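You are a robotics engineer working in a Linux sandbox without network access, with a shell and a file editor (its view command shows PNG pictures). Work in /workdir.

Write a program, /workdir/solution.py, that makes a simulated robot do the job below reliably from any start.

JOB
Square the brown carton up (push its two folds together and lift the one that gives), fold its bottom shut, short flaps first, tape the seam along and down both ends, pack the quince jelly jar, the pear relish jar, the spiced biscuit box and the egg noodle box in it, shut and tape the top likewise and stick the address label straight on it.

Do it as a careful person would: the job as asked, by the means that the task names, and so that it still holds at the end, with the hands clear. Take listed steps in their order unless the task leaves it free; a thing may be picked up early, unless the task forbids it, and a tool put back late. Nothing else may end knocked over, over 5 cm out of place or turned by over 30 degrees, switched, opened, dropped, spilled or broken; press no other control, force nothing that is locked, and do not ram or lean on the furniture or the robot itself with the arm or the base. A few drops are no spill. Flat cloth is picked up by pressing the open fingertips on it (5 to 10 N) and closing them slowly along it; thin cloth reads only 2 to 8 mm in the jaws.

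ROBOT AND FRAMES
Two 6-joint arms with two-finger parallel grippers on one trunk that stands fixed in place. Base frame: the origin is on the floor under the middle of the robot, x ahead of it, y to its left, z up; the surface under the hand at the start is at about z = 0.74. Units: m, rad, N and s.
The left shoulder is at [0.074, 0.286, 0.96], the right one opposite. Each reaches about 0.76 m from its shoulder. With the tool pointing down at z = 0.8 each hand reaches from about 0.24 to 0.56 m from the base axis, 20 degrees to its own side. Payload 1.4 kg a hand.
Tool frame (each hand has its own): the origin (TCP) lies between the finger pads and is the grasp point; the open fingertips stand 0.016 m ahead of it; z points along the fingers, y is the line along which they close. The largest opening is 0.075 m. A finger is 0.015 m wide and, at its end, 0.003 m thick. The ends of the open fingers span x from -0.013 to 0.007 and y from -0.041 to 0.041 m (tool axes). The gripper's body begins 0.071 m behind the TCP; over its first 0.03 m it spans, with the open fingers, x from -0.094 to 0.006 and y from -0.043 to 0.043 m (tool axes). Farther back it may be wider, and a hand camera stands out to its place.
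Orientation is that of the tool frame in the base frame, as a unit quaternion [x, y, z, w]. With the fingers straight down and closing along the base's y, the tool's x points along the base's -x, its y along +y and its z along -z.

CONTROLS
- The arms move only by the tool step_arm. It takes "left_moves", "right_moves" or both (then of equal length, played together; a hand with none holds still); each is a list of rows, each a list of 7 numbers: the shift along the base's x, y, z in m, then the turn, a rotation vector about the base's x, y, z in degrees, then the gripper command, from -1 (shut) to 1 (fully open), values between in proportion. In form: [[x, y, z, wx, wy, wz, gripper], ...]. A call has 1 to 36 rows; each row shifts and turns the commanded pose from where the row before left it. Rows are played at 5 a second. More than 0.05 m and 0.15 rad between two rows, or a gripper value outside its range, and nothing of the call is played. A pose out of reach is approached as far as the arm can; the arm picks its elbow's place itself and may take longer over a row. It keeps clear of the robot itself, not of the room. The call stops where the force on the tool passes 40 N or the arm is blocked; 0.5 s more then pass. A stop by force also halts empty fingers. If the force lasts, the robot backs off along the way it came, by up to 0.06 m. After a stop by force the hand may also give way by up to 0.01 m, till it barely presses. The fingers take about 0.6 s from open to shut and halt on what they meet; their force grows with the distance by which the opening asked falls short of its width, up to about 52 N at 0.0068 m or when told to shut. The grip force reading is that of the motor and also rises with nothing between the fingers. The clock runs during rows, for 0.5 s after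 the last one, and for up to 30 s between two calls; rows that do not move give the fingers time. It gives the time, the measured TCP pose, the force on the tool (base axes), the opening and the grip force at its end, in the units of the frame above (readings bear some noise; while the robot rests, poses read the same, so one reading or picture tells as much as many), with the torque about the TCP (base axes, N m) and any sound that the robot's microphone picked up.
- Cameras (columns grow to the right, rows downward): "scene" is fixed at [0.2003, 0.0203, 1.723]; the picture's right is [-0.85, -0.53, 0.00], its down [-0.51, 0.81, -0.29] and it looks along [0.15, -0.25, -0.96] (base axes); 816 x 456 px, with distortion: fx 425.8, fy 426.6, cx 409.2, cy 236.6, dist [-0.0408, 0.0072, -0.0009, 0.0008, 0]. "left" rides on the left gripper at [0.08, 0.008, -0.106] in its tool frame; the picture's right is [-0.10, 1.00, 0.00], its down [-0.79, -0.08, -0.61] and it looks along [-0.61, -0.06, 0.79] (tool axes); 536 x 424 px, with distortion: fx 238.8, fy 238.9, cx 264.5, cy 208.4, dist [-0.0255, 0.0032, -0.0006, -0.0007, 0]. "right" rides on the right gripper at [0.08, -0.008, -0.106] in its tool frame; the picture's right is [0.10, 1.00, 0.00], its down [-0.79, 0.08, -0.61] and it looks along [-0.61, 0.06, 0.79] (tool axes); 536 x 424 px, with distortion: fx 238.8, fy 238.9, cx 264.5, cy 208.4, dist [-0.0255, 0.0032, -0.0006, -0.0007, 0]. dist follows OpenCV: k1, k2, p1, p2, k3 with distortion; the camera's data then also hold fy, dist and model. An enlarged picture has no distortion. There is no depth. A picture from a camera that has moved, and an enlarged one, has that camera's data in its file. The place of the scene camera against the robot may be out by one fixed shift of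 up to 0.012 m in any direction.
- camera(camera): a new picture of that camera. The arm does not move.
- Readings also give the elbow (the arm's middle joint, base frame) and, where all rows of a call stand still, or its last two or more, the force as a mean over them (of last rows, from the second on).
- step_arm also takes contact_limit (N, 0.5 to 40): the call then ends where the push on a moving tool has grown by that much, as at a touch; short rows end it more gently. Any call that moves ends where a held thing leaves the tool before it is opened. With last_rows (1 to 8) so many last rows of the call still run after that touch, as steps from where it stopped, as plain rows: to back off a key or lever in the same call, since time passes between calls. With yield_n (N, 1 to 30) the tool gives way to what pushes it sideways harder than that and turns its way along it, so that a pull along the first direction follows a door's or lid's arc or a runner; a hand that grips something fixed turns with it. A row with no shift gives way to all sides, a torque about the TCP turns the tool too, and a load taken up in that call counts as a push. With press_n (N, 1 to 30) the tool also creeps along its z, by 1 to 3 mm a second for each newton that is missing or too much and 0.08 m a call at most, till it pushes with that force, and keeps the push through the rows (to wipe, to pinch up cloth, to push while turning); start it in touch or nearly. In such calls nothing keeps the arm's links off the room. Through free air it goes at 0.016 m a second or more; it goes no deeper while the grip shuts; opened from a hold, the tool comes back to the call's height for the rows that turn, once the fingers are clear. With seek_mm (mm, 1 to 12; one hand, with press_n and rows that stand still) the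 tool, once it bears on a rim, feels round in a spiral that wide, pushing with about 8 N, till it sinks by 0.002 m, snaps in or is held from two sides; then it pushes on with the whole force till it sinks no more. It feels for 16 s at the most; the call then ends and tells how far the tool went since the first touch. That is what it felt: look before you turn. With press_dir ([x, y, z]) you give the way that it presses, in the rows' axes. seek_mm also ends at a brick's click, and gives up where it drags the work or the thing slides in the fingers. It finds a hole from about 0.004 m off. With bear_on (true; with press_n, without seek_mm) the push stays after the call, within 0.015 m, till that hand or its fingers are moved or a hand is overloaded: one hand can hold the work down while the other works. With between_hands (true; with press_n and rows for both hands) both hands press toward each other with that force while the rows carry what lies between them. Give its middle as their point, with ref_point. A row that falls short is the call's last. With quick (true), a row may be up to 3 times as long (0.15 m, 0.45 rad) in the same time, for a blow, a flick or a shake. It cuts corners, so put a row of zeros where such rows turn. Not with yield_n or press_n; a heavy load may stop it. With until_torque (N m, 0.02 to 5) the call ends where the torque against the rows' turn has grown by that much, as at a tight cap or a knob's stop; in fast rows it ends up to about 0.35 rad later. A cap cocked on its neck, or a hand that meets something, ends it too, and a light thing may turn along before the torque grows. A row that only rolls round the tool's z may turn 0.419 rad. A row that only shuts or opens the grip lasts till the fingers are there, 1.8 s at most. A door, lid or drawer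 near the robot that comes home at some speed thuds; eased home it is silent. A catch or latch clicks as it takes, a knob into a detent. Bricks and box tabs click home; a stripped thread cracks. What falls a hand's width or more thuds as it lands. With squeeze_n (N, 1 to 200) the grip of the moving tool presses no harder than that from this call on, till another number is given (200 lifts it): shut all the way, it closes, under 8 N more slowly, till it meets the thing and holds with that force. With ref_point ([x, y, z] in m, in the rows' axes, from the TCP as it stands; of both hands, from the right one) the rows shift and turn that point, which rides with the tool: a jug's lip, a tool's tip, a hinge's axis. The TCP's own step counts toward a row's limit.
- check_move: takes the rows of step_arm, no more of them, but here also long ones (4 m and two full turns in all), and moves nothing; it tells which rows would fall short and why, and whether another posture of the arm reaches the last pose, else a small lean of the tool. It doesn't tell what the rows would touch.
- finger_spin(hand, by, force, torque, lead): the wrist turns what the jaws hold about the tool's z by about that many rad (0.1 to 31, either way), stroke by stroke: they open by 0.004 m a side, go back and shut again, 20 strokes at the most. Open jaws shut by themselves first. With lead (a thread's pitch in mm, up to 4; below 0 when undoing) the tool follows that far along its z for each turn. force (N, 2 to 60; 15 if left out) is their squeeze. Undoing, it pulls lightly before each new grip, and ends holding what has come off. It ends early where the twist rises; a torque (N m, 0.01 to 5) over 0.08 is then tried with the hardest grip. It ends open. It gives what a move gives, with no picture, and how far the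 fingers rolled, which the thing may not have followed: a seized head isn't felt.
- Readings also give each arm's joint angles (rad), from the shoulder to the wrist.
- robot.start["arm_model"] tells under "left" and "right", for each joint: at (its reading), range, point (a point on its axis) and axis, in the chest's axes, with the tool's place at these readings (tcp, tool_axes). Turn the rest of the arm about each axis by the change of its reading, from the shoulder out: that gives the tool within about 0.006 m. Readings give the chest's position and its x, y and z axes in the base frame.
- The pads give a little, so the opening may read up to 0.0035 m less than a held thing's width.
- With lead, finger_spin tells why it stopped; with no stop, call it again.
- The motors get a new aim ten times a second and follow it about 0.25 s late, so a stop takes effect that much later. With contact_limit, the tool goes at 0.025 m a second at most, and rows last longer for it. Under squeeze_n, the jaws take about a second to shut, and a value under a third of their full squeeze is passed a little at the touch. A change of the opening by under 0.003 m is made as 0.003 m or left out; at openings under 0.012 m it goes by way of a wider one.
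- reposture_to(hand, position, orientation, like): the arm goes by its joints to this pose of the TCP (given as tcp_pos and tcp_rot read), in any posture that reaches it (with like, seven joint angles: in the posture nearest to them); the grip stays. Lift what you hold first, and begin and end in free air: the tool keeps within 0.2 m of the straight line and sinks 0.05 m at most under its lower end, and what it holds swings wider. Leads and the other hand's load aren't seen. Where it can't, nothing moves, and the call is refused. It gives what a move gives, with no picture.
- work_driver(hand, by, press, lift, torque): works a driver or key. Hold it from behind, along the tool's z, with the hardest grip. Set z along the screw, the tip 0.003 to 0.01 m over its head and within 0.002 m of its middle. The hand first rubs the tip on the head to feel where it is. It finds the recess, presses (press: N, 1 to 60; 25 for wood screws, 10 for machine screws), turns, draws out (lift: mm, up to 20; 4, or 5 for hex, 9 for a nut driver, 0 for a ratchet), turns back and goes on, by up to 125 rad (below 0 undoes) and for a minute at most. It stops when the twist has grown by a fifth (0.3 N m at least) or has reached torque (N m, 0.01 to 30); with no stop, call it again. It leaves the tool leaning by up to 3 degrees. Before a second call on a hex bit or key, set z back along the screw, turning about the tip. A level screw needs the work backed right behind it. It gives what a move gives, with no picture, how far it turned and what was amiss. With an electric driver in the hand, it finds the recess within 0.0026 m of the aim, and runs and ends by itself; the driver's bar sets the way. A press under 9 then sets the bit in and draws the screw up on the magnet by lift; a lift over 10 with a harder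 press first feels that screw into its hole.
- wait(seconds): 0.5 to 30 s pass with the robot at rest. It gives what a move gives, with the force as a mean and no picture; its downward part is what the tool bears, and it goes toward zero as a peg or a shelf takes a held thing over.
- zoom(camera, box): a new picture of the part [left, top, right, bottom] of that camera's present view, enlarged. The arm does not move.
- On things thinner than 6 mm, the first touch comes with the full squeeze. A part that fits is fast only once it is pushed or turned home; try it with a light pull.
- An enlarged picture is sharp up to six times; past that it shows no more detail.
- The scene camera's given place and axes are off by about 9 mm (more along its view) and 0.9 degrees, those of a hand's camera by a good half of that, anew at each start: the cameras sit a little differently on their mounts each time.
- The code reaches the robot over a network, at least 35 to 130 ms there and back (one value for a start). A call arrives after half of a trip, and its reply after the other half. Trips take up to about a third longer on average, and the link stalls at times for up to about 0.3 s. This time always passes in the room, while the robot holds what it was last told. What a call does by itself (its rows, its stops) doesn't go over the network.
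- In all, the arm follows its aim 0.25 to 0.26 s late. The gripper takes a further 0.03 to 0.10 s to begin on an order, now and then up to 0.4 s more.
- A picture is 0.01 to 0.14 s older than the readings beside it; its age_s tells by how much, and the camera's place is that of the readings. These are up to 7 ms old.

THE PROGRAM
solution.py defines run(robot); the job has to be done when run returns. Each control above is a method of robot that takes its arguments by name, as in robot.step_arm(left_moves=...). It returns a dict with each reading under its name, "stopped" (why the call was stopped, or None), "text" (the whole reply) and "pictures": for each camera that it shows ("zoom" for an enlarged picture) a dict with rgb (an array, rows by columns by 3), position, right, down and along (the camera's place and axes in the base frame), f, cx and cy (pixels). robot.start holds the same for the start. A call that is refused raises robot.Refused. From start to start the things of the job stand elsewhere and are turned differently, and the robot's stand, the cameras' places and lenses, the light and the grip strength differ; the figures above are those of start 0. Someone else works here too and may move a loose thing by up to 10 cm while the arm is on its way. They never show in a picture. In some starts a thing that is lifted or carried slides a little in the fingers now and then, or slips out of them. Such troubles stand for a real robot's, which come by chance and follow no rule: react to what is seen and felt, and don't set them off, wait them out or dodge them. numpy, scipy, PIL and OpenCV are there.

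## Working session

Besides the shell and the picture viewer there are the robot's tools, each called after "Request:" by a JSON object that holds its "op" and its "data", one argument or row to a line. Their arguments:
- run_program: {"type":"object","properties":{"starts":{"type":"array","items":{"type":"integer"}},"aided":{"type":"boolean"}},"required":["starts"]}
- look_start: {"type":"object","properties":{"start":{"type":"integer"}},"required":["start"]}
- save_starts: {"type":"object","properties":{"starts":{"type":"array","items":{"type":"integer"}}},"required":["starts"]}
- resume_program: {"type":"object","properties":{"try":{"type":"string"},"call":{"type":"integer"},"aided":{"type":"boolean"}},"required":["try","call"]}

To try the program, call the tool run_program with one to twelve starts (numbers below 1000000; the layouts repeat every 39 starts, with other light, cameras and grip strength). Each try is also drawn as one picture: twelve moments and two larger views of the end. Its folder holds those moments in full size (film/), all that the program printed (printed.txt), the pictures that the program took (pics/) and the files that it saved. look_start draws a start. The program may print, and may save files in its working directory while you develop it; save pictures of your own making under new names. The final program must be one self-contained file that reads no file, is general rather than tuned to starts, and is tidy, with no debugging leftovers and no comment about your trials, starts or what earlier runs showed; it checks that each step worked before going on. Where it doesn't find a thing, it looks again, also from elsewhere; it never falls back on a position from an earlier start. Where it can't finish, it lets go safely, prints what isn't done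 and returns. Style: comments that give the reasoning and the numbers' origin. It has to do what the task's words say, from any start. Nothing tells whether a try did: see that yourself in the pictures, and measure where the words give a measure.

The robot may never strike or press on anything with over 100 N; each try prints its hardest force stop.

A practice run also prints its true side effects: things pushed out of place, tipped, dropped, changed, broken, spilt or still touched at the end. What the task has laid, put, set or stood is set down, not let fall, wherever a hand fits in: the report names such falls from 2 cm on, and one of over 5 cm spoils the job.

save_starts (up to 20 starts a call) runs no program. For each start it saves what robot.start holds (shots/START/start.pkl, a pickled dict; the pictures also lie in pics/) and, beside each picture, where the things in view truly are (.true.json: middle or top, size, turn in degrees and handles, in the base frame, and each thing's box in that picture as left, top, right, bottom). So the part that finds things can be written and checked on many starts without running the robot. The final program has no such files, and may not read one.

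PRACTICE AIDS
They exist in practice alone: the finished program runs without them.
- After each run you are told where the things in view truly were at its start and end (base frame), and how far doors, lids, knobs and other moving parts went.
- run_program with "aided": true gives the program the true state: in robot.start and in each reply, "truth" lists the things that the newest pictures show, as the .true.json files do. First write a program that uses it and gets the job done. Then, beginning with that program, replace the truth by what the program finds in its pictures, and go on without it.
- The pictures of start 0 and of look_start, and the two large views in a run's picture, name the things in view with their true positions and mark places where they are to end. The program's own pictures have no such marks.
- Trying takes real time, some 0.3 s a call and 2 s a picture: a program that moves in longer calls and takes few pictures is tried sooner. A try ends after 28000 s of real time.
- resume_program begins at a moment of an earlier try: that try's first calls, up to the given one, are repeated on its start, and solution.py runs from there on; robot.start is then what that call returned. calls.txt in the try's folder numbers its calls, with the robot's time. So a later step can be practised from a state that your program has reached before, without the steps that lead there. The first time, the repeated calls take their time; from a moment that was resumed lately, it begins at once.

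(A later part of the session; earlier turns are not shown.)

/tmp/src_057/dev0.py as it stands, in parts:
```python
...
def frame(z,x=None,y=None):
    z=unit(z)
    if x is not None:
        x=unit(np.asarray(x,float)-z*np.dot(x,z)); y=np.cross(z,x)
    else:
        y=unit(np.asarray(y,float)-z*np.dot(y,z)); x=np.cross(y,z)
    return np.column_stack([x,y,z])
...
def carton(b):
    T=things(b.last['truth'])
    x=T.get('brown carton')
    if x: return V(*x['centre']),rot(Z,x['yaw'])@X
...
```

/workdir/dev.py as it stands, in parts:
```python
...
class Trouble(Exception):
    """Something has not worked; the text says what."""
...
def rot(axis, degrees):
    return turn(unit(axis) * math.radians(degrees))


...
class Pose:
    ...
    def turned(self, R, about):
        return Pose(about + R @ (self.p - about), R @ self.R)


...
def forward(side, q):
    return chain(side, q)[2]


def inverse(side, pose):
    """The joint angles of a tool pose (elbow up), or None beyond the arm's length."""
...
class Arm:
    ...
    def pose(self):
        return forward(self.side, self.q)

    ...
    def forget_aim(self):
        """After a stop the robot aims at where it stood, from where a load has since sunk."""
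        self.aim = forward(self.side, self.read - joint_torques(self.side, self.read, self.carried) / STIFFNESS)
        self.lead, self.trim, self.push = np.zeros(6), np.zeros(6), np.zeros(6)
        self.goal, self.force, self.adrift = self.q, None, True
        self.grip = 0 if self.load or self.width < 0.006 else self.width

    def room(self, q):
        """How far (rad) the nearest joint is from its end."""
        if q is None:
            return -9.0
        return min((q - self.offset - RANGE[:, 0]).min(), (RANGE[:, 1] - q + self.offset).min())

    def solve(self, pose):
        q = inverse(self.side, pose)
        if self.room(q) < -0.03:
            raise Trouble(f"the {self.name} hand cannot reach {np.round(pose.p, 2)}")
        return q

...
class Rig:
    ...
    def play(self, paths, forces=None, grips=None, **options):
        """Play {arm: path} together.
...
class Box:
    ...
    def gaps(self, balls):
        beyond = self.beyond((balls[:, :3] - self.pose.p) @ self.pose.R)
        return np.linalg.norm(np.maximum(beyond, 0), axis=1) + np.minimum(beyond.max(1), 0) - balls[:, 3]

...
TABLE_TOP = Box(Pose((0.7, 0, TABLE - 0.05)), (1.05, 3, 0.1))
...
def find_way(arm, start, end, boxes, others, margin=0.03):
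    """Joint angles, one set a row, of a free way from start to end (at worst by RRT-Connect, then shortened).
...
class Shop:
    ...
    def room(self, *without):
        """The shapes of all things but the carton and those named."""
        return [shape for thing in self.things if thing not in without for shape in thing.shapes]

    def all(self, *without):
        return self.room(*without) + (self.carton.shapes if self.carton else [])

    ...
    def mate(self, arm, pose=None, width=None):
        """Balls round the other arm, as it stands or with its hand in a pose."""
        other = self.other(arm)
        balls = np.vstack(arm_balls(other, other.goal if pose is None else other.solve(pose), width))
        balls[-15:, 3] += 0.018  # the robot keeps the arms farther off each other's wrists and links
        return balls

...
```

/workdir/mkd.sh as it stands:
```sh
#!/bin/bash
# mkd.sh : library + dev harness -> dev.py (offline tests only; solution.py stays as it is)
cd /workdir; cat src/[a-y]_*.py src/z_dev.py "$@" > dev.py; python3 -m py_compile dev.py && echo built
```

```bash
cd /workdir && cat src/k_pack.py && ls -t exp | head
```

```text
# ---------------------------------------------------------------- packing
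# The hand fits between the flaps only with its jaws closing along the carton's length, near the
# middle, and with the fingers' straight edges toward a long wall. So the goods go in two rows of
# two, each against a long wall, and the carton stands endwise to the right arm, whose wrist can
# then face either wall.

class Slot:
    """How a good is packed: its size along the carton and across it, its place (x, and the side
    of y), the turns of the hand that grip it so, and how far from its middle it is held."""

    def __init__(self, size, x, side, yaws, squeeze, toward=0.0):
        self.width, self.squeeze = size[0], squeeze
        self.frame = Pose((x, side * (WIDE - size[1] / 2 - 0.004), 0.006 - DEEP), rot(Z, -90 * side))
        # Any lower, and the hand's camera would meet a flap. The lean centres the hand's body between the flaps.
        hold = Pose((-toward, 0, 0.058), lean(0, 6))
        self.grips = [Pose(R=rot(Z, yaw)) @ hold for yaw in yaws]
        self.tool = self.frame @ hold


# Light boxes are spoilt by a hard grip.
SLOTS = [Slot((0.048, 0.075), -0.037, 1, (0, 180), 10, 0.012), Slot((0.06, 0.048), -0.033, -1, (90, 270), 10),
         *(Slot((0.05, 0.055), 0.038, side, range(0, 360, 20), 20) for side in (1, -1))]


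def pack_place(shop):
    work = work_place(shop).p
    place = vec(max(0.39, shop.front(work[1]) + 0.095), max(work[1] - 0.06, min(work[1], -0.25)), TABLE)
    return level(*place[:2], bearing(shop.right, place) + 180, TABLE)


def reach_stations(pose, width):
    return [(pose, min(WIDEST, width + 0.026)), (pose @ Pose(-0.055 * Z), WIDEST), (pose + 0.06 * Z, width)]


def packable(shop, good, slot, pose):
    """The score and the grip with which the right hand can take a good from a pose, pointing straight down."""
    return shop.rank(shop.right, [(grip, reach_stations(pose @ grip, slot.width)) for grip in slot.grips], shop.all(good), False)


def free_spot(shop, good):
    """The frame on the table or the parts board that is the clearest of all else, in both hands' reach."""
    spots = np.array([[x, y, BOARD + 0.03, 0.0] for x in np.arange(0.24, 0.5, 0.01) for y in np.arange(-0.2, 0.14, 0.01)])
    on_board = shop.board.shapes[0].beyond(shop.board.pose.inv() @ spots[:, :3])[:, :2].max(1)
    margins = [0.44 - np.linalg.norm(spots[:, :2] - (0.06, -0.3), axis=1), 0.56 - np.linalg.norm(spots[:, :2] - (0.06, 0.3), axis=1),
               3 * (np.abs(on_board + 0.005) - 0.03), spots[:, 0] - shop.front(0) - 0.04]
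    margins += [shape.gaps(spots) - 0.055 for shape in shop.room(good, shop.board, shop.gun_board)]
    margins += [shape.gaps(spots) - 0.09 for shape in shop.carton.shapes]
    best = np.min(margins, 0).argmax()
    return level(*spots[best, :2], good.place[2], BOARD if on_board[best] < 0 else TABLE)


def free_places(shop, good, slot):
    """Poses on the free spot from which a good can be packed."""
    spot = free_spot(shop, good)
    places = [spot @ Pose(R=rot(Z, turned)) for turned in range(-90, 91, 30)]
    scores = [packable(shop, good, slot, place)[0] for place in places]
    return [place for place, score in zip(places, scores) if score >= min(0.8, max(scores) - 0.1)]


def relay(shop, good, slot, least):
    """Bring a good nearer with a leaning hand, as the right one has to point straight down to pack it.
    False if no way of doing so scores more than least."""
    places, size, plans = free_places(shop, good, slot), 2 * good.parts[0].half, []
    for twist, arm in itertools.product((0, 12, -12, 24, -24) if good.period else (0,), shop.rig.arms):
        options, pose = [], good.pose @ Pose(R=rot(Z, twist))
        for yaw in range(0, 360, 90 if good.period else 15):
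            width = size[0] if yaw % 180 else size[1]
            for tilt in (0, 15, 30, 40, 50, -15, -30) if width < 0.065 - 0.0005 * abs(twist) else ():
                grip = Pose((0, 0, good.size[2] - 0.014), lean(yaw, tilt))
                options += [((arm, grip, width, twist, place), reach_stations(pose @ grip, width) + reach_stations(place @ grip, width))
                            for place in places]
        score, key = shop.rank(arm, options, shop.all(good), False)
        plans.append((min(score, 0.8) - 0.02 * len(plans), key))
    score, key = max(plans, key=lambda plan: plan[0])
    SCORES.append(('relay', score)); log('relay', good.name, round(score, 2), key and (key[0].name, key[1].R[:, 2].round(2), key[3]))
    if score <= least:
        return False
    arm, grip, width, twist, place = key
    shop.park(shop.other(arm))
    if pick_up(shop, arm, good, grip, width, slot.squeeze, 0.06, twist):
        set_down(shop, arm, place)
    shop.park(shop.left)
    return True


def right_up(shop, good, slot, least):
    """Give a toppled good a quarter turn upward. Where no hand can, it is first laid down in a better way, even twice.
    False if no way of doing so scores more than least."""
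    (length, width, height), spot, boxes = good.size, free_spot(shop, good), shop.all(good)
    raised = at_point(length / 2 * Z, rot(Y, -90), height / 2 * Z)
    places = [spot @ Pose(R=rot(Z, yaw)) for yaw in range(0, 360, 30)]
    # A box may be raised by either end. As a jar is round, the hand may also lean across it.
    ends, leans = ((0, 180), (0,)) if good.period == 180 else ((0,), (0, 15, -15))
    holds = [(arm, Pose(R=rot(Z, end)),
              Pose((0.004, 0, height / 2), rot(X, across)) @ Pose((0.005 + 0.0002 * abs(across)) * Z, lean(180, tilt, roll)))
             for across in leans for arm in shop.rig.arms for end in ends for tilt in range(-45, 76, 15) for roll in (0, 180)]

    def scores(pose, lying=True):
        return np.minimum(0.9, [shop.rank(arm, [(grip, reach_stations(pose @ (end if lying else raised) @ grip, width))], boxes, False)[0]
                                for arm, end, grip in holds])

    # Tables of places by holds. A way scores as its worst move does, and 0.15 less for each move more.
    now, lying, upright = scores(good.pose), np.array([scores(place) for place in places]), np.array([scores(place, False) for place in places])
    onward = upright
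    for _ in range(2):
        worth = np.minimum(lying, onward.max(0)).max(1) - 0.15
        onward = np.vstack([upright, np.minimum(lying, worth[:, None])])
    ways = np.minimum(now, onward)
    if ways.max() <= least:
        return False
    row, column = np.unravel_index(ways.argmax(), ways.shape)
    (arm, end, grip), place, rises = holds[column], places[row % len(places)], row < len(places)
    log('right_up', good.name, round(ways.max(), 2), rises, arm.name, grip.R[:, 2].round(2))
    shop.park(shop.other(arm))
    if pick_up(shop, arm, good, end @ grip, width, slot.squeeze, 0.06):
        set_down(shop, arm, place @ raised @ end if rises else place)
        if rises:
            good.rest([size[2] for size, *_ in good.ways].index(length))
            good.pose, good.floor = place @ Pose(R=rot(Z, 90 * (good.size[1] != width))), place.p[2]
    shop.park(shop.left)
    return True


def make_room(shop, goods):
    """Draw the carton away from goods that lie close to it, round the right arm's base, so that it stays endwise to that.
    False if there are none, or if it cannot go 2 cm farther off."""
    balls = np.vstack([placed(good.pose, good.balls) for good in goods])

    def gap(carton):
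        return min(wall.gaps(balls).min() for wall in carton.walls)

    def clear(carton):
        floor = carton.walls[-1].balls()
        return (min(shape.gaps(floor).min() for shape in shop.room()) > 0.01
                and carton.pose.p[0] > shop.front(carton.pose.p[1]) + 0.085 and abs(bearing(shop.right, carton.pose.p)) < 25)

    cartons = [shop.carton]
    for step in (-3, 3):
        cartons += itertools.takewhile(clear, (shop.carton.but(pose=shop.carton.pose.turned(rot(Z, step * k), vec(0.06, -0.3, 0)))
                                               for k in range(1, 8)))
    best = max(cartons, key=gap)
    log('ROOM', round(gap(shop.carton), 3), round(gap(best), 3), best.pose.p.round(3))
    if gap(shop.carton) > 0.08 or gap(best) < gap(shop.carton) + 0.02:
        return False
    draw_to(shop, best.pose, bend=False)
    let_go(shop, shop.right)
    shop.see_carton()
    shop.maybe = []
    return True


def put_in(shop, slot, grip):
    """Lower the held good into the carton clear of the flaps, take it to its wall, and set it down there."""
    rig, right = shop.rig, shop.right

    def hand(height, off_wall=0.0, tilt=0.0):
        rim = shop.carton.pose
        pose = rim @ slot.tool @ Pose(-slid * X) + height * Z + off_wall * (rim.R @ slot.frame.R[:, 0])
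        return pose.turned(rot(rim.R[:, 1], tilt), pose.p - 0.03 * Z)

    def sinks(pose):
        """One that stops short has come down on a neighbour."""
        rig.move(right, pose, step=0.008)
        return right.pose.p[2] < pose.p[2] + 0.016

    slid = 0.0
    # High up, the wrist cannot point straight down.
    tilt = shop.choose(right, [(tilt, [(hand(0.18, 0.018, tilt), 0)]) for tilt in (0, 8, 16)])
    shop.go(right, hand(0.18, 0.018, tilt))
    check_load(right)
    shop.see_held(right)
    slid = np.clip((right.hold.p - grip.inv().p)[0] / 2, -0.005, 0.005)
    shop.see_carton(near=2, far=2)
    rig.move(right, hand(0.18, 0.018, tilt), step=0.015)
    for nudge in (0, 0.004, 0.008):
        outward = nudge * shop.carton.pose.R @ unit(np.sign(slot.frame.p) * (1, 1, 0))
        rig.move(right, hand(0.1, 0.012), hand(0.078) + outward, step=0.012)
        rig.settle(right)
        if sinks(hand(0.035) + outward) and sinks(hand(0) + outward):
            break
        shop.note("short")
        rig.move(right, hand(0.085), step=0.012)
        shop.see_carton(near=2, far=2)
    else:
        raise Trouble(f"{right.load.name} does not go into the carton")
    shop.note("in")
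    check_load(right)
    right.carry(None)
    rig.move(right, right.target - 0.002 * Z, rows=3)
    right.grip = right.width
    rig.move(right, right.target, grip=right.width + 0.009, rows=5)
    shop.note("left")
    rig.move(right, hand(0.07), hand(0.135, 0.004), step=0.015)


def pack_next(shop):
    """Pack the good that is easiest to take; its place is then free for those out of reach or toppled."""
    right, waiting = shop.right, [(good, slot) for good, slot in zip(shop.goods, SLOTS) if good.pose]

    def brought(least):
        return any((right_up if good.way else relay)(shop, good, slot, least) for good, slot in waiting)

    for _ in range(8 if waiting else 0):
        waiting.sort(key=lambda each: norm(each[0].pose.p[:2] - (0.06, -0.3)))
        score, grip, good, slot = max(((*packable(shop, good, slot, good.pose), good, slot) for good, slot in waiting if not good.way),
                                      key=lambda option: option[0], default=(0, None, None, None))
        log('direct', good and good.name, round(score, 2))
        if score >= 0.4:
            if pick_up(shop, right, good, grip, slot.width, slot.squeeze, 0.06):
                return put_in(shop, slot, grip)
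        # Brushing a neighbour is the last resort.
        elif not (brought(0.05) or make_room(shop, [good for good, _ in waiting]) or brought(-0.55)):
            break
    if waiting:
        raise Trouble("the goods are not all packed")


def find_dropped(shop, good):
    """Look from all sides where a good has come to rest, and on which face."""
    before, others, found = good.place, shop.all(good), []
    arm = shop.left if before[1] > -0.15 else shop.right
    *_, views = shop.viewpoints(good.pose.p, [arm])
    shop.park(arm)
    for way, good.floor in itertools.product(range(len(good.ways)), (BOARD, TABLE)):
        good.rest(way)
        fit = good.seek(views, others, before, 0.5)
        if fit and fit.quality > SEEN and shop.floor_under(fit.values) == good.floor:
            found.append((fit.quality + 0.03 * (way == 0), way, good.floor, fit))
    log('DROPPED', [(round(f[0], 2), f[1], f[3].values.round(3)) for f in found])
    if not found:
        raise Trouble(f"{good.name} is not to be seen")
    _, way, good.floor, fit = max(found, key=lambda each: each[0])
    good.rest(way)
    good.put(fit)
    good.dropped = False


def find_goods(shop):
    for good in sorted((good for good in shop.goods if good.pose), key=lambda good: good.dropped):
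        try:
            if not good.dropped:
                shop.find(good, shop.left)
        except Trouble:
            good.dropped = True  # or knocked over by one that was
        if good.dropped:
            find_dropped(shop, good)
    shop.park(shop.left)
gun.py
s1.py
lay1.py
lab1.py
p1.py
e27.py
e26.py
tape0.py
e25.py
e24.py
```

```bash
cd /workdir && cat src/m_job.py && sed -n 1,183p src/z_dev.py | grep -n "def \|UNTIL\|RESUME\|CK" | head -60
```

```text
# ---------------------------------------------------------------- the job
# Every step starts from the state that it finds, so one that breaks off is simply begun again
# once the hands are clear and the things have been looked at.

def stand_to_fold(shop):
    stand_up(shop, work_place(shop))


def stand_to_pack(shop):
    stand_up(shop, pack_place(shop))


def park_both(shop):
    for arm in shop.rig.arms:
        shop.park(arm)


FOLDING = [start_folds, fold_shut]
TAPING = [tape_seam, tape_end, change_ends, tape_end, lay_gun_down]
JOB = [("find the things", [Shop.survey]),
       ("square the carton up", [open_carton, stand_to_fold, square_up]),
       ("fold its bottom shut", FOLDING),
       ("tape its bottom", TAPING),
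       ("turn it over", [lay_over, stand_to_pack]),
       ("pack the goods", [find_goods] + [pack_next] * len(SLOTS)),
       ("fold its top shut", FOLDING),
       ("tape its top", TAPING),
       ("put the tape gun back", [return_gun]),
       ("stick the label on", [take_label, lay_label, press_label]),
       ("take the hands away", [park_both])]
ATTEMPTS = 6


def clear_hands(shop):
    """Stop pressing, let go of flaps, draw both hands back, and put down what they carry."""
    rig = shop.rig
    # The jaws get a second to show if they still hold their load.
    with contextlib.suppress(Stopped):
        rig.play({arm: [arm.q] * 5 for arm in rig.arms},
                 grips={arm: min(WIDEST, arm.width + 0.014) for arm in rig.arms if not arm.load})
    for arm in rig.arms:
        arm.pinch = None
        if lost_load(arm):
            thing, fell = arm.load, arm.pose @ arm.hold
            thing.pose = level(*fell.p[:2], heading(fell.R[:, 0]), thing.floor)
            arm.carry(None)
            thing.dropped = True
            if thing in shop.goods and (np.abs(shop.carton.pose.inv() @ fell.p) < (LONG, WIDE, 9)).all():
                print(f"{thing.name} has fallen into the carton")
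                thing.pose = None
    for arm in sorted(rig.arms, key=lambda arm: -arm.pose.p[2]):
        shop.back_off(arm)
    for arm in sorted(rig.arms, key=lambda arm: bool(arm.load)):
        if arm.load and arm.source:
            set_down(shop, arm, arm.source)
        shop.park(arm)


def take_stock(shop):
    """Look at all that a trouble may have changed."""
    if shop.carton:
        free = [arm for arm in shop.rig.arms if not arm.load]
        skew = 0.01 if shop.carton.floored else 5
        shop.see_carton(*free, guesses=shop.maybe, shift=0.015, skew=skew, **dict.fromkeys(SIDES, 6))
        if free:
            shop.face(free[0], shop.carton.pose.p, 0.2)
        shop.see_carton(*free, guesses=[shop.carton, *(guess.but(pose=shop.carton.pose) for guess in shop.maybe
                                                       if guess.lying == shop.carton.lying)], skew=skew, **dict.fromkeys(SIDES, 6))
        find_goods(shop)
        park_both(shop)


def carry_out(shop, step):
    """Do a step, again if need be; True if it has worked."""
    shop.maybe, shop.shunned = [], []
    for attempt in range(ATTEMPTS):
        try:
            if attempt:
                clear_hands(shop)
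                take_stock(shop)
            step(shop)
            return True
        except Exception as trouble:  # a Trouble, a refused call, or a state that the step has no answer to
            print(f"{step.__name__}: {trouble}")
            shop.shunned += [(arm, arm.q) for arm in shop.rig.arms if isinstance(trouble, Stopped)]
            troubled(shop)
    return False


def run(robot):
    shop = Shop(robot)
    for number, (_, job_steps) in enumerate(JOB):
        if not all(carry_out(shop, step) for step in job_steps):
            print("Not done:", "; ".join(name for name, _ in JOB[number:]))
            carry_out(shop, clear_hands)
            return
    print("The job is done.")
10:def log(*a):
17:def felt(self, at=TIP):
26:    def __init__(s, robot):
30:    def note(s, rep):
34:    def __getattr__(s, name):
35:        def call(**kw):
46:def where(n=2):
51:def _register():
58:def ck(name, shop):
66:def truth_text():
74:def keep(view, tag):
79:def keep_fit(fit, shapes, tag):
89:def _note(self, tag, point=None):
102:def _see(self, *a, **k):
113:def why(self, arm, stations, boxes=None, mate=True):
130:def _choose(self, arm, options, *a, **k):
142:def _find(self, thing, *a):
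150:def _held(self, arm):
157:RESUME = '*'
160:def troubled(shop):
165:UNTIL = None
168:def carry_out(shop, step):
174:    if step.__name__ == UNTIL: raise SystemExit
178:def run(robot):
```

```bash
cd /workdir && sed -n 155,183p src/z_dev.py && sed -n '/^def load_line/,$p' src/d_space.py && cat mk.sh
```

```text
Shop.see_held = _held
SCORES = []
RESUME = '*'


def troubled(shop):
    if DRY: raise
    log('TROUBLE', traceback.format_exc()[-330:].replace('\n', ' | '))
    if shop.carton: shop.note('trouble')
_carry0, _run0 = carry_out, run
UNTIL = None


def carry_out(shop, step):
    try: ok = _carry0(shop, step)
    except Exception:
        if DRY: raise
        log(traceback.format_exc()); print('CRASH in', step.__name__, traceback.format_exc()[-300:]); raise SystemExit
    ck(step.__name__, shop)
    if step.__name__ == UNTIL: raise SystemExit
    return ok


def run(robot):
    global PX
    PX = Proxy(robot)
    try: _run0(PX)
    except SystemExit: pass
    print(f'call {PX.n} t={PX.t:.0f}')
def load_line(arm, start, end, arch):
    """Joint angles, one set a row, that take the load straight to its goal, so much higher in between.

    The wrist's joints turn evenly; the other three are solved for the load's middle (Newton's method)."""
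    middle = arm.hold @ arm.load.middle
    first, last = (forward(arm.side, q) @ middle for q in (start, end))

    def posture(share):
        q, wanted = start + (end - start) * share, first + (last - first) * share + arch * abs(sin(180 * share)) ** 0.5 * Z
        for _ in range(6):
            points, spins, tool = chain(arm.side, q)
            levers = np.cross(spins[:3], tool @ middle - points[:3])
            q[:3] += np.clip(np.linalg.lstsq(levers.T, wanted - tool @ middle, rcond=None)[0], -0.3, 0.3)
        return q

    return rows_along(arm.side, posture)


def find_way(arm, start, end, boxes, others, margin=0.03):
    """Joint angles, one set a row, of a free way from start to end (at worst by RRT-Connect, then shortened).

    It keeps the margin off everything, less only as it nears an end that is itself closer."""
    reach = vec(0.45, 0.4, 0.35, 0.22, 0.18, 0.1 + 0.15 * bool(len(arm.held)))  # m of travel per rad
    ends = [(q, clearance(arm, q, boxes, others) - 0.003) for q in (start, end)]

    def free(q):
        wanted = min([margin] + [gap + 5 * margin * norm((q - at) * reach) for at, gap in ends])
        return clearance(arm, q, boxes, others) >= wanted

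    def open_between(a, b):
        count = 1 + int(norm((b - a) * reach) / 0.015)
        return all(free(a + (b - a) * k / count) for k in sorted(range(1, count + 1), key=lambda k: -(k & -k)))

    def through(*corners):
        return [q for a, b in itertools.pairwise(corners) for q in joint_line(arm.side, a, b) + [b]]

    # A load goes no higher and no farther afield than it must, so that a fall does the least harm.
    for arch in (0, 0.015, 0.03, 0.05, 0.07, 0.1, 0.13) if arm.load and arm.load.weight else ():
        rows = load_line(arm, start, end, arch)
        if (min(map(arm.room, rows)) > min(0.05, arm.room(start), arm.room(end)) - 0.01
                and all(norm((b - a) * reach) < 0.1 and open_between(a, b) for a, b in itertools.pairwise([start, *rows]))):
            log('   LOW', arch)
            return rows + [end]
    if open_between(start, end):
        return through(start, end)
    chance = np.random.default_rng(int(1e6 * abs(start.sum())))
    trees = [[[start]], [[end]]]
    for attempt in range(500):
        mine, theirs = trees[attempt % 2], trees[1 - attempt % 2]
        aim = start + (end - start) * chance.random() + chance.normal(size=6) * chance.uniform(0.03, 0.2) / reach
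        aim = np.clip(aim, RANGE[:, 0] + arm.offset, RANGE[:, 1] + arm.offset)
        branch = min(mine, key=lambda b: norm((b[-1] - aim) * reach))
        new = branch[-1] + (aim - branch[-1]) * min(1, 0.12 / norm((aim - branch[-1]) * reach))
        if not open_between(branch[-1], new):
            continue
        mine.append(branch + [new])
        meeting = min(theirs, key=lambda b: norm((b[-1] - new) * reach))
        if open_between(new, meeting[-1]):
            way = (mine[-1] + meeting[::-1])[::-1 if attempt % 2 else 1]
            short = [0]
            while short[-1] < len(way) - 1:
                short.append(next((k for k in range(len(way) - 1, short[-1] + 1, -1)
                                   if open_between(way[short[-1]], way[k])), short[-1] + 1))
            return through(*(way[k] for k in short))
    if margin > 0.005:
        return find_way(arm, start, end, boxes, others, margin / 2.5)
    raise Trouble(f"the {arm.name} arm finds no free way")
#!/bin/bash
# mk.sh exp/file.py : library + dev harness + experiment -> solution.py
cd /workdir; cat src/[a-y]_*.py src/z_dev.py "$@" > solution.py; python3 -m py_compile solution.py && echo built
```

```bash
cd /workdir && cat > exp/drop.py <<'E'

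_put_in0, DROPS = put_in, {}
def put_in(shop, slot, grip):
    right = shop.right; good = right.load
    rng = DROPS.setdefault('rng', np.random.default_rng(int(1e6 * abs(shop.feeder.pose.p[0]))))
    if id(good) not in DROPS:
        DROPS[id(good)] = 1
        if rng.random() < (0.85 if 'jar' in good.name else 0.3):
            rim = shop.carton.pose
            goal = rim @ slot.tool + 0.18 * Z + 0.018 * (rim.R @ slot.frame.R[:, 0])
            q = inverse(1, goal)
            if right.room(q) < 0: q = right.solve(goal.turned(rot(rim.R[:, 1], 12), goal.p - 0.03 * Z))
            path = find_way(right, right.goal, q, [TABLE_TOP, *shop.all()], shop.mate(right))
            outside = [k for k, q in enumerate(path) if min(w.gaps(np.r_[forward(1, q).p[:2], 0.78, 0][None])[0] for w in shop.carton.walls) < 0.06]
            row = int(rng.integers(0, max(1, outside[0] if outside else len(path))))
            if row: shop.rig.play({right: path[:row]})
            fell = right.pose @ right.hold
            print(f'staged drop of {good.name} at row {row}/{len(path)} from {fell.p.round(3)} tilt {math.degrees(math.acos(min(1, fell.R[2, 2]))):.0f}')
            shop.rig.play({right: [right.goal]}, grips={right: 0.075}); shop.rig.play({right: [right.goal] * 3}, grips={right: 0.075})
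            right.forget_aim(); right.grip = 0.075
            raise Trouble('staged')
    return _put_in0(shop, slot, grip)
E
./mkd.sh; export OMP_NUM_THREADS=1; python3 tools/dry.py 8 16 2>&1 | tail -8; ./mk.sh exp/drop.py; sed -n '/^class Carton/,/def resting/p' src/*.py | head -80
```

```text
built
ok 2 of 2 time 1121
<pin_lower_flap:1661 push_folds:1700> median 0.84 worst 0.55(16) 1.12(8)
<take_flap:1769 take_short:1837> median 0.84 worst 0.09(8) 0.09(16) 0.68(8) 0.68(16) 1.01(8)
<take_flap:1769 square_up:1881> median 0.84 worst 0.6(16) 1.07(8)
<press_shorts:1950 fold_shut:2009> median 0.58 worst 0.58(8) 0.58(8) 0.58(16) 0.58(16)
<choose_both:2365 swivel:2393> median 1.16 worst 0.87(16) 1.03(8) 1.03(16) 1.07(8) 1.26(8)
relay median 0.8 worst 0.8(8) 0.8(16)
built
class Carton:
    """Its pose lies in the middle of the rim that is worked on, with x along the long walls to
    the right and z out of that end. skew (degrees) shifts the far wall to the right. folds are
    that end's flap angles, from 0 (open) to 90 (shut); floored says that the other end is shut."""

    def __init__(self, pose, skew=0.0, floored=False):
        self.pose, self.skew, self.floored = pose, skew, floored
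        self.folds = dict.fromkeys(SIDES, 0.0)

    def but(self, **changes):
        """A copy with other flap angles (by side), pose, skew or floored."""
        other = copy.copy(self)
        other.folds = {side: changes.pop(side, angle) for side, angle in self.folds.items()}
        other.__dict__.update(changes)
        return other

    @property
    def across(self):
        """The direction of the short walls in its own axes."""
        return vec(sin(self.skew), cos(self.skew), 0)

    def flap(self, side, angle=None):
        """A flap's frame: on its crease, with y out of its outer face and z along it."""
        angle = self.folds[side] if angle is None else angle
        sign = 1 if side in ("right", "far") else -1
        if side in ("left", "right"):
            # The short flaps are creased lower by the sheet's thickness, to lie under the long ones.
            middle, out = sign * LONG * X - 0.004 * Z, sign * cross(self.across, Z)
        else:
            middle, out = sign * WIDE * self.across, sign * Y
        along, out_now = Z * cos(angle) - out * sin(angle), out * cos(angle) + Z * sin(angle)
        return self.pose @ Pose(middle + out * SHEET / 2, np.column_stack([cross(out_now, along), out_now, along]))

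    def leaf(self, side, angle=None):
        width = 2 * (WIDE if side in ("left", "right") else LONG) - 0.005
        return Box(self.flap(side, angle) @ Pose(FLAP / 2 * Z), (width, SHEET, FLAP), "tan")

    @property
    def walls(self):
        """The walls with what is at the other end: open flaps or the floor."""
        shapes = []
        for side in SIDES:
            crease = self.flap(side, 0)
            width, height = (2 * WIDE, DEEP - 0.008) if side in ("left", "right") else (2 * LONG, DEEP)
            shapes.append(Box(crease @ Pose(-height / 2 * Z), (width, SHEET, height), "tan"))
            if not self.floored:
                shapes.append(Box(crease @ Pose(-(height + FLAP / 2) * Z), (width - 0.005, SHEET, FLAP), "tan"))
        if self.floored:
            shapes.append(Box(self.pose @ Pose((0.002 - DEEP) * Z), (2 * LONG + SHEET, 2 * WIDE + SHEET, 0.008), "tan"))
        return shapes

    def without(self, *sides):
        return self.walls + [self.leaf(side) for side in SIDES if side not in sides]

    @property
    def shapes(self):
        return self.without()

    @property
    def lying(self):
        return self.pose.R[2, 2] < 0.5

    @property
    def lowest(self):
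        return min(shape.corners()[:, 2].min() for shape in self.walls)

    def resting(self, skew=None):
```

Request:
{"op": "run_program", "data": {
  "starts": [45,50,44,2,4,13,16,19,24,31,35,38]
}}

```text
start 45: the program ran to its end; ended at 1485 s after 987 calls; force stops 0; side effects: none; picture: runs/059_start45/film.png
truly, at the start (base frame, m): quince jelly jar middle [0.663, 0.072, 0.782], turned 99.0 degrees; brown carton inside top [0.451, -0.146, 0.811], turned -93.0 degrees; pear relish jar middle [0.649, 0.167, 0.782], turned 99.0 degrees; spiced biscuit box middle [0.58, 0.055, 0.776], turned 99.0 degrees; egg noodle box middle [0.563, 0.163, 0.781], turned 99.0 degrees; address label middle [0.454, 0.088, 0.823], turned 99.0 degrees; brown carton left bottom flap middle [0.416, -0.117, 0.748], turned to 0.0 degrees (shut 90.0, open 0.0); brown carton front bottom flap middle [0.411, -0.144, 0.742], turned to 0.0 degrees (shut 90.0, open 0.0); brown carton back bottom flap middle [0.404, -0.279, 0.75], turned to 0.0 degrees (shut 90.0, open 0.0); label feeder middle [0.428, 0.084, 0.785], turned 99.0 degrees; brown carton left wall middle [0.497, -0.121, 0.748], turned to 2.0 degrees (shut 90.0, open 0.0); brown carton back wall middle [0.489, -0.283, 0.75], turned to 178.0 degrees (shut 90.0, open 0.0); brown carton left top flap middle [0.578, -0.125, 0.748], turned to 0.0 degrees (shut 90.0, open 0.0); brown carton front top flap middle [0.581, -0.153, 0.742], turned to 0.0 degrees (shut 90.0, open 0.0); parts board middle [0.528, 0.099, 0.744], turned 99.0 degrees
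truly, at the end (base frame, m): brown carton middle [0.43, -0.226, 0.792], turned 2.0 degrees; quince jelly jar middle [0.395, -0.258, 0.781], turned -177.0 degrees; brown carton inside top [0.432, -0.295, 0.748], turned 2.0 degrees; pear relish jar middle [0.581, -0.133, 0.765], turned 147.0 degrees; spiced biscuit box middle [0.47, -0.32, 0.775], turned 92.0 degrees; egg noodle box middle [0.465, -0.251, 0.78], turned 0.0 degrees; address label middle [0.453, 0.089, 0.823], turned 99.0 degrees; brown carton left top flap middle [0.337, -0.298, 0.874], turned to -1.2 degrees (shut 90.0, open 0.0); brown carton back top flap middle [0.438, -0.364, 0.878], turned to 0.3 degrees (shut 90.0, open 0.0); brown carton left wall middle [0.337, -0.298, 0.792], turned to 88.2 degrees (shut 90.0, open 0.0); brown carton back wall middle [0.438, -0.364, 0.792], turned to 91.8 degrees (shut 90.0, open 0.0); blue tape gun middle [0.448, -0.516, 0.777], turned 51.0 degrees; brown carton front top flap middle [0.43, -0.226, 0.877], turned to 1.4 degrees (shut 90.0, open 0.0); brown carton left bottom flap middle [0.372, -0.296, 0.745], turned to 89.6 degrees (shut 90.0, open 0.0); brown carton back bottom flap middle [0.437, -0.33, 0.742], turned to 90.0 degrees (shut 90.0, open 0.0); brown carton right top flap middle [0.531, -0.291, 0.874], turned to -0.0 degrees (shut 90.0, open 0.0)
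truly, parts that move: brown carton left bottom flap turns from 90 (shut) to 0 (open) degrees: 0 at the start, 0 to 97.2 on the way, 89.6 at the end; brown carton front bottom flap turns from 90 (shut) to 0 (open) degrees: 0 at the start, -2.2 to 90.3 on the way, 90 at the end; brown carton back bottom flap turns from 90 (shut) to 0 (open) degrees: 0 at the start, -2.9 to 90.1 on the way, 90 at the end; brown carton left wall turns from 90 (shut) to 0 (open) degrees: 2 at the start, 2 to 135 on the way, 88.2 at the end; brown carton back wall turns from 90 (shut) to 0 (open) degrees: 178 at the start, 45 to 178 on the way, 91.8 at the end; brown carton left top flap turns from 90 (shut) to 0 (open) degrees: 0 at the start, -3.4 to 0 on the way, -1.2 at the end; brown carton front top flap turns from 90 (shut) to 0 (open) degrees: 0 at the start, -0.5 to 2.8 on the way, 1.4 at the end; brown carton back top flap turns from 90 (shut) to 0 (open) degrees: 0 at the start, -0.6 to 10.5 on the way, 0.3 at the end
tape_end: stopped in row 12 (right hand): the arm was blocked; the commanded pose is now the measured one
staged drop of a jar at row 0/19 from [ 0.431 -0.087  0.796] tilt 1
pack_next: staged
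staged drop of a jar at row 1/21 from [ 0.388 -0.063  0.827] tilt 2
pack_next: staged
pack_next: the goods are not all packed
pack_next: the goods are not all packed
pack_next: the goods are not all packed
pack_next: the goods are not all packed
pack_next: the goods are not all packed
Not done: pack the goods; fold its top shut; tape its top; put the tape gun back; stick the label on; take the hands away
call 987 t=1485

start 50: the program ran to its end; ended at 2638 s after 1791 calls; force stops 0; side effects: none; picture: runs/059_start50/film.png
truly, at the start (base frame, m): brown carton middle [0.353, -0.291, 0.742], turned -66.0 degrees; quince jelly jar middle [0.517, -0.029, 0.782], turned 101.0 degrees; brown carton inside top [0.312, -0.309, 0.811], turned -66.0 degrees; pear relish jar middle [0.499, 0.065, 0.782], turned 101.0 degrees; spiced biscuit box middle [0.435, -0.05, 0.776], turned 101.0 degrees; egg noodle box middle [0.413, 0.058, 0.781], turned 101.0 degrees; address label middle [0.307, -0.021, 0.823], turned 101.0 degrees; brown carton left wall middle [0.342, -0.266, 0.748], turned to 2.0 degrees (shut 90.0, open 0.0); brown carton left bottom flap middle [0.267, -0.299, 0.748], turned to 0.0 degrees (shut 90.0, open 0.0); brown carton front bottom flap middle [0.275, -0.326, 0.742], turned to 0.0 degrees (shut 90.0, open 0.0); brown carton left top flap middle [0.416, -0.233, 0.748], turned to 0.0 degrees (shut 90.0, open 0.0); brown carton front top flap middle [0.431, -0.257, 0.742], turned to 0.0 degrees (shut 90.0, open 0.0); brown carton back wall middle [0.407, -0.415, 0.75], turned to 178.0 degrees (shut 90.0, open 0.0); brown carton back bottom flap middle [0.329, -0.449, 0.75], turned to 0.0 degrees (shut 90.0, open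 0.0); label feeder middle [0.281, -0.026, 0.785], turned 101.0 degrees; brown carton back top flap middle [0.485, -0.381, 0.75], turned to 0.0 degrees (shut 90.0, open 0.0)
truly, at the end (base frame, m): brown carton middle [0.475, -0.266, 0.792], turned -98.0 degrees; address label middle [0.402, -0.263, 0.845], turned 176.0 degrees; brown carton right top flap middle [0.399, -0.318, 0.839], turned to 89.9 degrees (shut 90.0, open 0.0); brown carton right wall middle [0.393, -0.352, 0.792], turned to 90.3 degrees (shut 90.0, open 0.0); blue tape gun middle [0.378, -0.663, 0.777], turned 19.0 degrees; brown carton back top flap middle [0.372, -0.251, 0.843], turned to 90.2 degrees (shut 90.0, open 0.0); parts board middle [0.379, -0.659, 0.744], turned -72.0 degrees; brown carton back wall middle [0.338, -0.247, 0.792], turned to 89.7 degrees (shut 90.0, open 0.0); brown carton front top flap middle [0.441, -0.262, 0.843], turned to 90.2 degrees (shut 90.0, open 0.0); brown carton back bottom flap middle [0.372, -0.251, 0.742], turned to 90.0 degrees (shut 90.0, open 0.0); brown carton left top flap middle [0.415, -0.195, 0.839], turned to 89.9 degrees (shut 90.0, open 0.0)
truly, parts that move: brown carton left wall turns from 90 (shut) to 0 (open) degrees: 2 at the start, 2 to 135 on the way, 90.3 at the end; brown carton left bottom flap turns from 90 (shut) to 0 (open) degrees: 0 at the start, -0.6 to 94.9 on the way, 89.6 at the end; brown carton front bottom flap turns from 90 (shut) to 0 (open) degrees: 0 at the start, -1.9 to 90.3 on the way, 90 at the end; brown carton left top flap turns from 90 (shut) to 0 (open) degrees: 0 at the start, -2.3 to 93.6 on the way, 89.9 at the end; brown carton front top flap turns from 90 (shut) to 0 (open) degrees: 0 at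 the start, -0.6 to 90.3 on the way, 90.2 at the end; brown carton back wall turns from 90 (shut) to 0 (open) degrees: 178 at the start, 45 to 178 on the way, 89.7 at the end; brown carton back bottom flap turns from 90 (shut) to 0 (open) degrees: 0 at the start, -0.7 to 90.3 on the way, 90 at the end; brown carton back top flap turns from 90 (shut) to 0 (open) degrees: 0 at the start, -1.3 to 90.3 on the way, 90.2 at the end
open_carton: the left hand cannot reach [ 0.33 -0.22  0.8 ]
open_carton: a pose was out of reach
open_carton: the left hand cannot reach [ 0.35 -0.21  0.8 ]
open_carton: a pose was out of reach
staged drop of the biscuit box at row 1/13 from [ 0.437 -0.035  0.848] tilt 4
pack_next: staged
staged drop of a jar at row 0/16 from [ 0.403 -0.055  0.802] tilt 1
pack_next: staged
The job is done.
call 1791 t=2638

start 44: the program ran to its end; ended at 1931 s after 1286 calls; force stops 1, the hardest at 46 N; side effects: none; picture: runs/059_start44/film.png
truly, at the start (base frame, m): brown carton middle [0.483, -0.117, 0.742], turned -84.0 degrees; quince jelly jar middle [0.356, 0.187, 0.782], turned -86.0 degrees; brown carton inside top [0.439, -0.122, 0.811], turned -84.0 degrees; pear relish jar middle [0.362, 0.091, 0.782], turned -86.0 degrees; spiced biscuit box middle [0.44, 0.196, 0.776], turned -86.0 degrees; egg noodle box middle [0.447, 0.086, 0.781], turned -86.0 degrees; address label middle [0.563, 0.151, 0.823], turned -86.0 degrees; brown carton left bottom flap middle [0.399, -0.099, 0.748], turned to 0.0 degrees (shut 90.0, open 0.0); brown carton front bottom flap middle [0.398, -0.127, 0.742], turned to 0.0 degrees (shut 90.0, open 0.0); brown carton back bottom flap middle [0.413, -0.261, 0.75], turned to 0.0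 degrees (shut 90.0, open 0.0); parts board middle [0.489, 0.147, 0.744], turned -86.0 degrees; brown carton left wall middle [0.48, -0.09, 0.748], turned to 2.0 degrees (shut 90.0, open 0.0); brown carton back wall middle [0.497, -0.252, 0.75], turned to 178.0 degrees (shut 90.0, open 0.0); label feeder middle [0.589, 0.153, 0.785], turned -86.0 degrees; brown carton left top flap middle [0.561, -0.081, 0.748], turned to 0.0 degrees (shut 90.0, open 0.0); brown carton front top flap middle [0.567, -0.108, 0.742], turned to 0.0 degrees (shut 90.0, open 0.0)
truly, at the end (base frame, m): brown carton middle [0.555, -0.088, 0.792], turned -93.0 degrees; quince jelly jar middle [0.619, -0.114, 0.765], turned 154.0 degrees; pear relish jar middle [0.449, -0.046, 0.781], turned -151.0 degrees; address label middle [0.484, -0.101, 0.845], turned 177.0 degrees; blue tape gun middle [0.485, -0.431, 0.777], turned 0.0 degrees; parts board middle [0.487, -0.433, 0.744], turned -89.0 degrees
truly, parts that move: brown carton left bottom flap turns from 90 (shut) to 0 (open) degrees: 0 at the start, 0 to 96.9 on the way, 89.6 at the end; brown carton front bottom flap turns from 90 (shut) to 0 (open) degrees: 0 at the start, -4.5 to 90.3 on the way, 90 at the end; brown carton back bottom flap turns from 90 (shut) to 0 (open) degrees: 0 at the start, -1.1 to 90.2 on the way, 90 at the end; brown carton left wall turns from 90 (shut) to 0 (open) degrees: 2 at the start, 2 to 135 on the way, 88.6 at the end; brown carton back wall turns from 90 (shut) to 0 (open) degrees: 178 at the start, 45 to 178 on the way, 91.4 at the end; brown carton left top flap turns from 90 (shut) to 0 (open) degrees: 0 at the start, -6.3 to 96.3 on the way, 89.8 at the end; brown carton front top flap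 turns from 90 (shut) to 0 (open) degrees: 0 at the start, -1.3 to 90.3 on the way, 90.1 at the end; brown carton back top flap turns from 90 (shut) to 0 (open) degrees: 0 at the start, -19.5 to 90.3 on the way, 90.1 at the end
staged drop of a jar at row 1/12 from [ 0.344 -0.036  0.831] tilt 3
pack_next: staged
pack_next: stopped in row 2 (right hand): the force on the tool passed its limit at 46 N (the readings are from after the stop); the commanded pose is now the measured one
pack_next: the goods are not all packed
pack_next: the goods are not all packed
lay_label: the right hand cannot reach [ 0.43 -0.22  0.92]
The job is done.
call 1286 t=1931

start 2: the program ran to its end; ended at 1843 s after 1209 calls; force stops 0; side effects: none; picture: runs/059_start2/film.png
truly, at the start (base frame, m): brown carton middle [0.503, -0.266, 0.742], turned -90.0 degrees; quince jelly jar middle [0.413, 0.07, 0.782], turned -100.0 degrees; brown carton inside top [0.458, -0.266, 0.811], turned -90.0 degrees; pear relish jar middle [0.397, -0.025, 0.782], turned -100.0 degrees; spiced biscuit box middle [0.498, 0.06, 0.776], turned -100.0 degrees; egg noodle box middle [0.48, -0.049, 0.781], turned -100.0 degrees; address label middle [0.607, -0.012, 0.823], turned -100.0 degrees; brown carton left bottom flap middle [0.422, -0.238, 0.748], turned to 0.0 degrees (shut 90.0, open 0.0); brown carton front bottom flap middle [0.418, -0.266, 0.742], turned to 0.0 degrees (shut 90.0, open 0.0); brown carton back bottom flap middle [0.418, -0.401, 0.75], turned to 0.0 degrees (shut 90.0, open 0.0); brown carton left wall middle [0.503, -0.238, 0.748], turned to 2.0 degrees (shut 90.0, open 0.0); brown carton back wall middle [0.503, -0.401, 0.75], turned to 178.0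 degrees (shut 90.0, open 0.0); brown carton left top flap middle [0.584, -0.238, 0.748], turned to 0.0 degrees (shut 90.0, open 0.0); brown carton front top flap middle [0.588, -0.266, 0.742], turned to 0.0 degrees (shut 90.0, open 0.0); brown carton back top flap middle [0.588, -0.401, 0.75], turned to 0.0 degrees (shut 90.0, open 0.0); parts board middle [0.534, 0.001, 0.744], turned -100.0 degrees
truly, at the end (base frame, m): brown carton middle [0.497, -0.238, 0.792], turned -89.0 degrees; quince jelly jar middle [0.392, -0.203, 0.781], turned -85.0 degrees; address label middle [0.427, -0.243, 0.845], turned -179.0 degrees; brown carton right top flap middle [0.429, -0.304, 0.839], turned to 89.9 degrees (shut 90.0, open 0.0); brown carton back top flap middle [0.393, -0.244, 0.843], turned to 90.2 degrees (shut 90.0, open 0.0); brown carton right wall middle [0.431, -0.338, 0.792], turned to 88.1 degrees (shut 90.0, open 0.0); brown carton back wall middle [0.359, -0.245, 0.792], turned to 91.9 degrees (shut 90.0, open 0.0); brown carton front top flap middle [0.463, -0.238, 0.843], turned to 90.2 degrees (shut 90.0, open 0.0); brown carton left top flap middle [0.427, -0.179, 0.839], turned to 89.9 degrees (shut 90.0, open 0.0)
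truly, parts that move: brown carton left bottom flap turns from 90 (shut) to 0 (open) degrees: 0 at the start, 0 to 98.8 on the way, 89.6 at the end; brown carton front bottom flap turns from 90 (shut) to 0 (open) degrees: 0 at the start, -1.1 to 90.3 on the way, 90 at the end; brown carton back bottom flap turns from 90 (shut) to 0 (open) degrees: 0 at the start, -4.9 to 90.1 on the way, 90 at the end; brown carton left wall turns from 90 (shut) to 0 (open) degrees: 2 at the start, 2 to 135 on the way, 88.1 at the end; brown carton back wall turns from 90 (shut) to 0 (open) degrees: 178 at the start, 45 to 178 on the way, 91.9 at the end; brown carton left top flap turns from 90 (shut) to 0 (open) degrees: 0 at the start, -2.2 to 94.3 on the way, 89.9 at the end; brown carton front top flap turns from 90 (shut) to 0 (open) degrees: 0 at the start, -0.4 to 90.3 on the way, 90.2 at the end; brown carton back top flap turns from 90 (shut) to 0 (open) degrees: 0 at the start, -0.9 to 90.3 on the way, 90.2 at the end
staged drop of a jar at row 0/13 from [ 0.379 -0.019  0.801] tilt 1
pack_next: staged
staged drop of a jar at row 5/26 from [0.393 0.016 0.872] tilt 2
pack_next: staged
staged drop of the biscuit box at row 0/13 from [ 0.387 -0.029  0.805] tilt 0
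pack_next: staged
The job is done.
call 1209 t=1843

start 4: the program ran to its end; ended at 1421 s after 866 calls; force stops 0; side effects: parcel relish was dropped, not set down; parcel jelly was dropped, not set down; quince jelly jar was let fall 15 cm into its place; picture: runs/059_start4/film.png
truly, at the start (base frame, m): brown carton middle [0.445, -0.074, 0.742], turned -108.0 degrees; quince jelly jar middle [0.299, 0.244, 0.782], turned -91.0 degrees; brown carton inside top [0.402, -0.06, 0.811], turned -108.0 degrees; pear relish jar middle [0.297, 0.148, 0.782], turned -91.0 degrees; spiced biscuit box middle [0.384, 0.247, 0.776], turned -91.0 degrees; egg noodle box middle [0.382, 0.137, 0.781], turned -91.0 degrees; address label middle [0.503, 0.193, 0.823], turned -91.0 degrees; brown carton back bottom flap middle [0.321, -0.175, 0.75], turned to 0.0 degrees (shut 90.0, open 0.0); brown carton front bottom flap middle [0.364, -0.047, 0.742], turned to 0.0 degrees (shut 90.0, open 0.0); brown carton left bottom flap middle [0.376, -0.022, 0.748], turned to 0.0 degrees (shut 90.0, open 0.0); parts board middle [0.428, 0.194, 0.744], turned -91.0 degrees; brown carton back wall middle [0.402, -0.202, 0.75], turned to 178.0 degrees (shut 90.0, open 0.0); brown carton left wall middle [0.453, -0.047, 0.748], turned to 2.0 degrees (shut 90.0, open 0.0); label feeder middle [0.529, 0.192, 0.785], turned -91.0 degrees; brown carton back top flap middle [0.483, -0.229, 0.75], turned to 0.0 degrees (shut 90.0, open 0.0); brown carton front top flap middle [0.525, -0.101, 0.742], turned to 0.0 degrees (shut 90.0, open 0.0)
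truly, at the end (base frame, m): brown carton middle [0.397, -0.164, 0.792], turned 13.0 degrees; quince jelly jar middle [0.411, 0.01, 0.765], turned -40.0 degrees; pear relish jar middle [0.297, 0.115, 0.773], turned 160.0 degrees; spiced biscuit box middle [0.453, -0.247, 0.775], turned -76.0 degrees; egg noodle box middle [0.438, -0.183, 0.78], turned -166.0 degrees; address label middle [0.503, 0.194, 0.823], turned -91.0 degrees; brown carton left top flap middle [0.322, -0.253, 0.874], turned to 0.3 degrees (shut 90.0, open 0.0); blue tape gun middle [0.352, -0.45, 0.777], turned 49.0 degrees; brown carton back top flap middle [0.435, -0.297, 0.877], turned to 1.4 degrees (shut 90.0, open 0.0); brown carton left wall middle [0.322, -0.253, 0.792], turned to 87.6 degrees (shut 90.0, open 0.0); parts board middle [0.43, -0.417, 0.744], turned -92.0 degrees; brown carton back wall middle [0.435, -0.297, 0.792], turned to 92.4 degrees (shut 90.0, open 0.0); brown carton left bottom flap middle [0.355, -0.244, 0.745], turned to 89.7 degrees (shut 90.0, open 0.0); brown carton front top flap middle [0.397, -0.164, 0.877], turned to 1.0 degrees (shut 90.0, open 0.0); brown carton back bottom flap middle [0.427, -0.264, 0.742], turned to 90.1 degrees (shut 90.0, open 0.0); brown carton right top flap middle [0.51, -0.208, 0.874], turned to 0.0 degrees (shut 90.0, open 0.0)
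truly, parts that move: brown carton back bottom flap turns from 90 (shut) to 0 (open) degrees: 0 at the start, -2.5 to 90.3 on the way, 90.1 at the end; brown carton front bottom flap turns from 90 (shut) to 0 (open) degrees: 0 at the start, -3.5 to 90.3 on the way, 90.1 at the end; brown carton left bottom flap turns from 90 (shut) to 0 (open) degrees: 0 at the start, 0 to 93.9 on the way, 89.7 at the end; brown carton back wall turns from 90 (shut) to 0 (open) degrees: 178 at the start, 45 to 178 on the way, 92.4 at the end; brown carton left wall turns from 90 (shut) to 0 (open) degrees: 2 at the start, 2 to 135 on the way, 87.6 at the end; brown carton back top flap turns from 90 (shut) to 0 (open) degrees: 0 at the start, -0.5 to 11.5 on the way, 1.4 at the end; brown carton front top flap turns from 90 (shut) to 0 (open) degrees: 0 at the start, -0.1 to 2.2 on the way, 1 at the end; brown carton left top flap turns from 90 (shut) to 0 (open) degrees: 0 at the start, 0 to 0.3 on the way, 0.3 at the end
staged drop of a jar at row 5/16 from [0.307 0.033 0.901] tilt 1
pack_next: staged
staged drop of a jar at row 4/17 from [ 0.318 -0.032  0.883] tilt 6
pack_next: staged
pack_next: stopped in row 5 (right hand): the held thing left the tool; the commanded pose is now the measured one
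pack_next: the goods are not all packed
pack_next: the goods are not all packed
pack_next: the goods are not all packed
pack_next: the goods are not all packed
pack_next: the goods are not all packed
pack_next: the goods are not all packed
Not done: pack the goods; fold its top shut; tape its top; put the tape gun back; stick the label on; take the hands away
call 866 t=1420

start 13: the program ran to its end; ended at 2191 s after 1201 calls; force stops 0; side effects: none; picture: runs/059_start13/film.png
truly, at the start (base frame, m): brown carton middle [0.51, -0.109, 0.742], turned -105.0 degrees; quince jelly jar middle [0.352, 0.172, 0.782], turned -86.0 degrees; brown carton inside top [0.467, -0.097, 0.811], turned -105.0 degrees; pear relish jar middle [0.358, 0.077, 0.782], turned -86.0 degrees; spiced biscuit box middle [0.436, 0.182, 0.776], turned -86.0 degrees; egg noodle box middle [0.443, 0.072, 0.781], turned -86.0 degrees; address label middle [0.559, 0.137, 0.823], turned -86.0 degrees; brown carton front bottom flap middle [0.428, -0.087, 0.742], turned to 0.0 degrees (shut 90.0, open 0.0); brown carton left bottom flap middle [0.439, -0.061, 0.748], turned to 0.0 degrees (shut 90.0, open 0.0); brown carton back bottom flap middle [0.394, -0.217, 0.75], turned to 0.0 degrees (shut 90.0, open 0.0); brown carton right bottom flap middle [0.39, -0.245, 0.744], turned to -0.0 degrees (shut 90.0, open 0.0); parts board middle [0.484, 0.133, 0.744], turned -86.0 degrees; brown carton left wall middle [0.518, -0.082, 0.748], turned to 2.0 degrees (shut 90.0, open 0.0); brown carton back wall middle [0.476, -0.239, 0.75], turned to 178.0 degrees (shut 90.0, open 0.0); label feeder middle [0.585, 0.139, 0.785], turned -86.0 degrees; brown carton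 left top flap middle [0.596, -0.103, 0.748], turned to 0.0 degrees (shut 90.0, open 0.0)
truly, at the end (base frame, m): brown carton middle [0.396, -0.161, 0.792], turned 15.0 degrees; quince jelly jar middle [0.284, -0.084, 0.765], turned 71.0 degrees; brown carton inside top [0.413, -0.229, 0.748], turned 15.0 degrees; pear relish jar middle [0.552, -0.042, 0.765], turned 169.0 degrees; spiced biscuit box middle [0.453, -0.246, 0.775], turned -75.0 degrees; egg noodle box middle [0.434, -0.182, 0.78], turned -165.0 degrees; address label middle [0.559, 0.14, 0.823], turned -87.0 degrees; brown carton left top flap middle [0.32, -0.253, 0.874], turned to 1.4 degrees (shut 90.0, open 0.0); brown carton back top flap middle [0.43, -0.295, 0.877], turned to 0.8 degrees (shut 90.0, open 0.0); brown carton left wall middle [0.319, -0.253, 0.792], turned to 90.0 degrees (shut 90.0, open 0.0); blue tape gun middle [0.435, -0.514, 0.777], turned 44.0 degrees; brown carton back wall middle [0.43, -0.296, 0.792], turned to 90.0 degrees (shut 90.0, open 0.0); parts board middle [0.477, -0.473, 0.744], turned -82.0 degrees; brown carton left bottom flap middle [0.353, -0.244, 0.746], turned to 89.8 degrees (shut 90.0, open 0.0); brown carton front top flap middle [0.396, -0.162, 0.877], turned to 0.2 degrees (shut 90.0, open 0.0); brown carton back bottom flap middle [0.422, -0.262, 0.742], turned to 90.1 degrees (shut 90.0, open 0.0)
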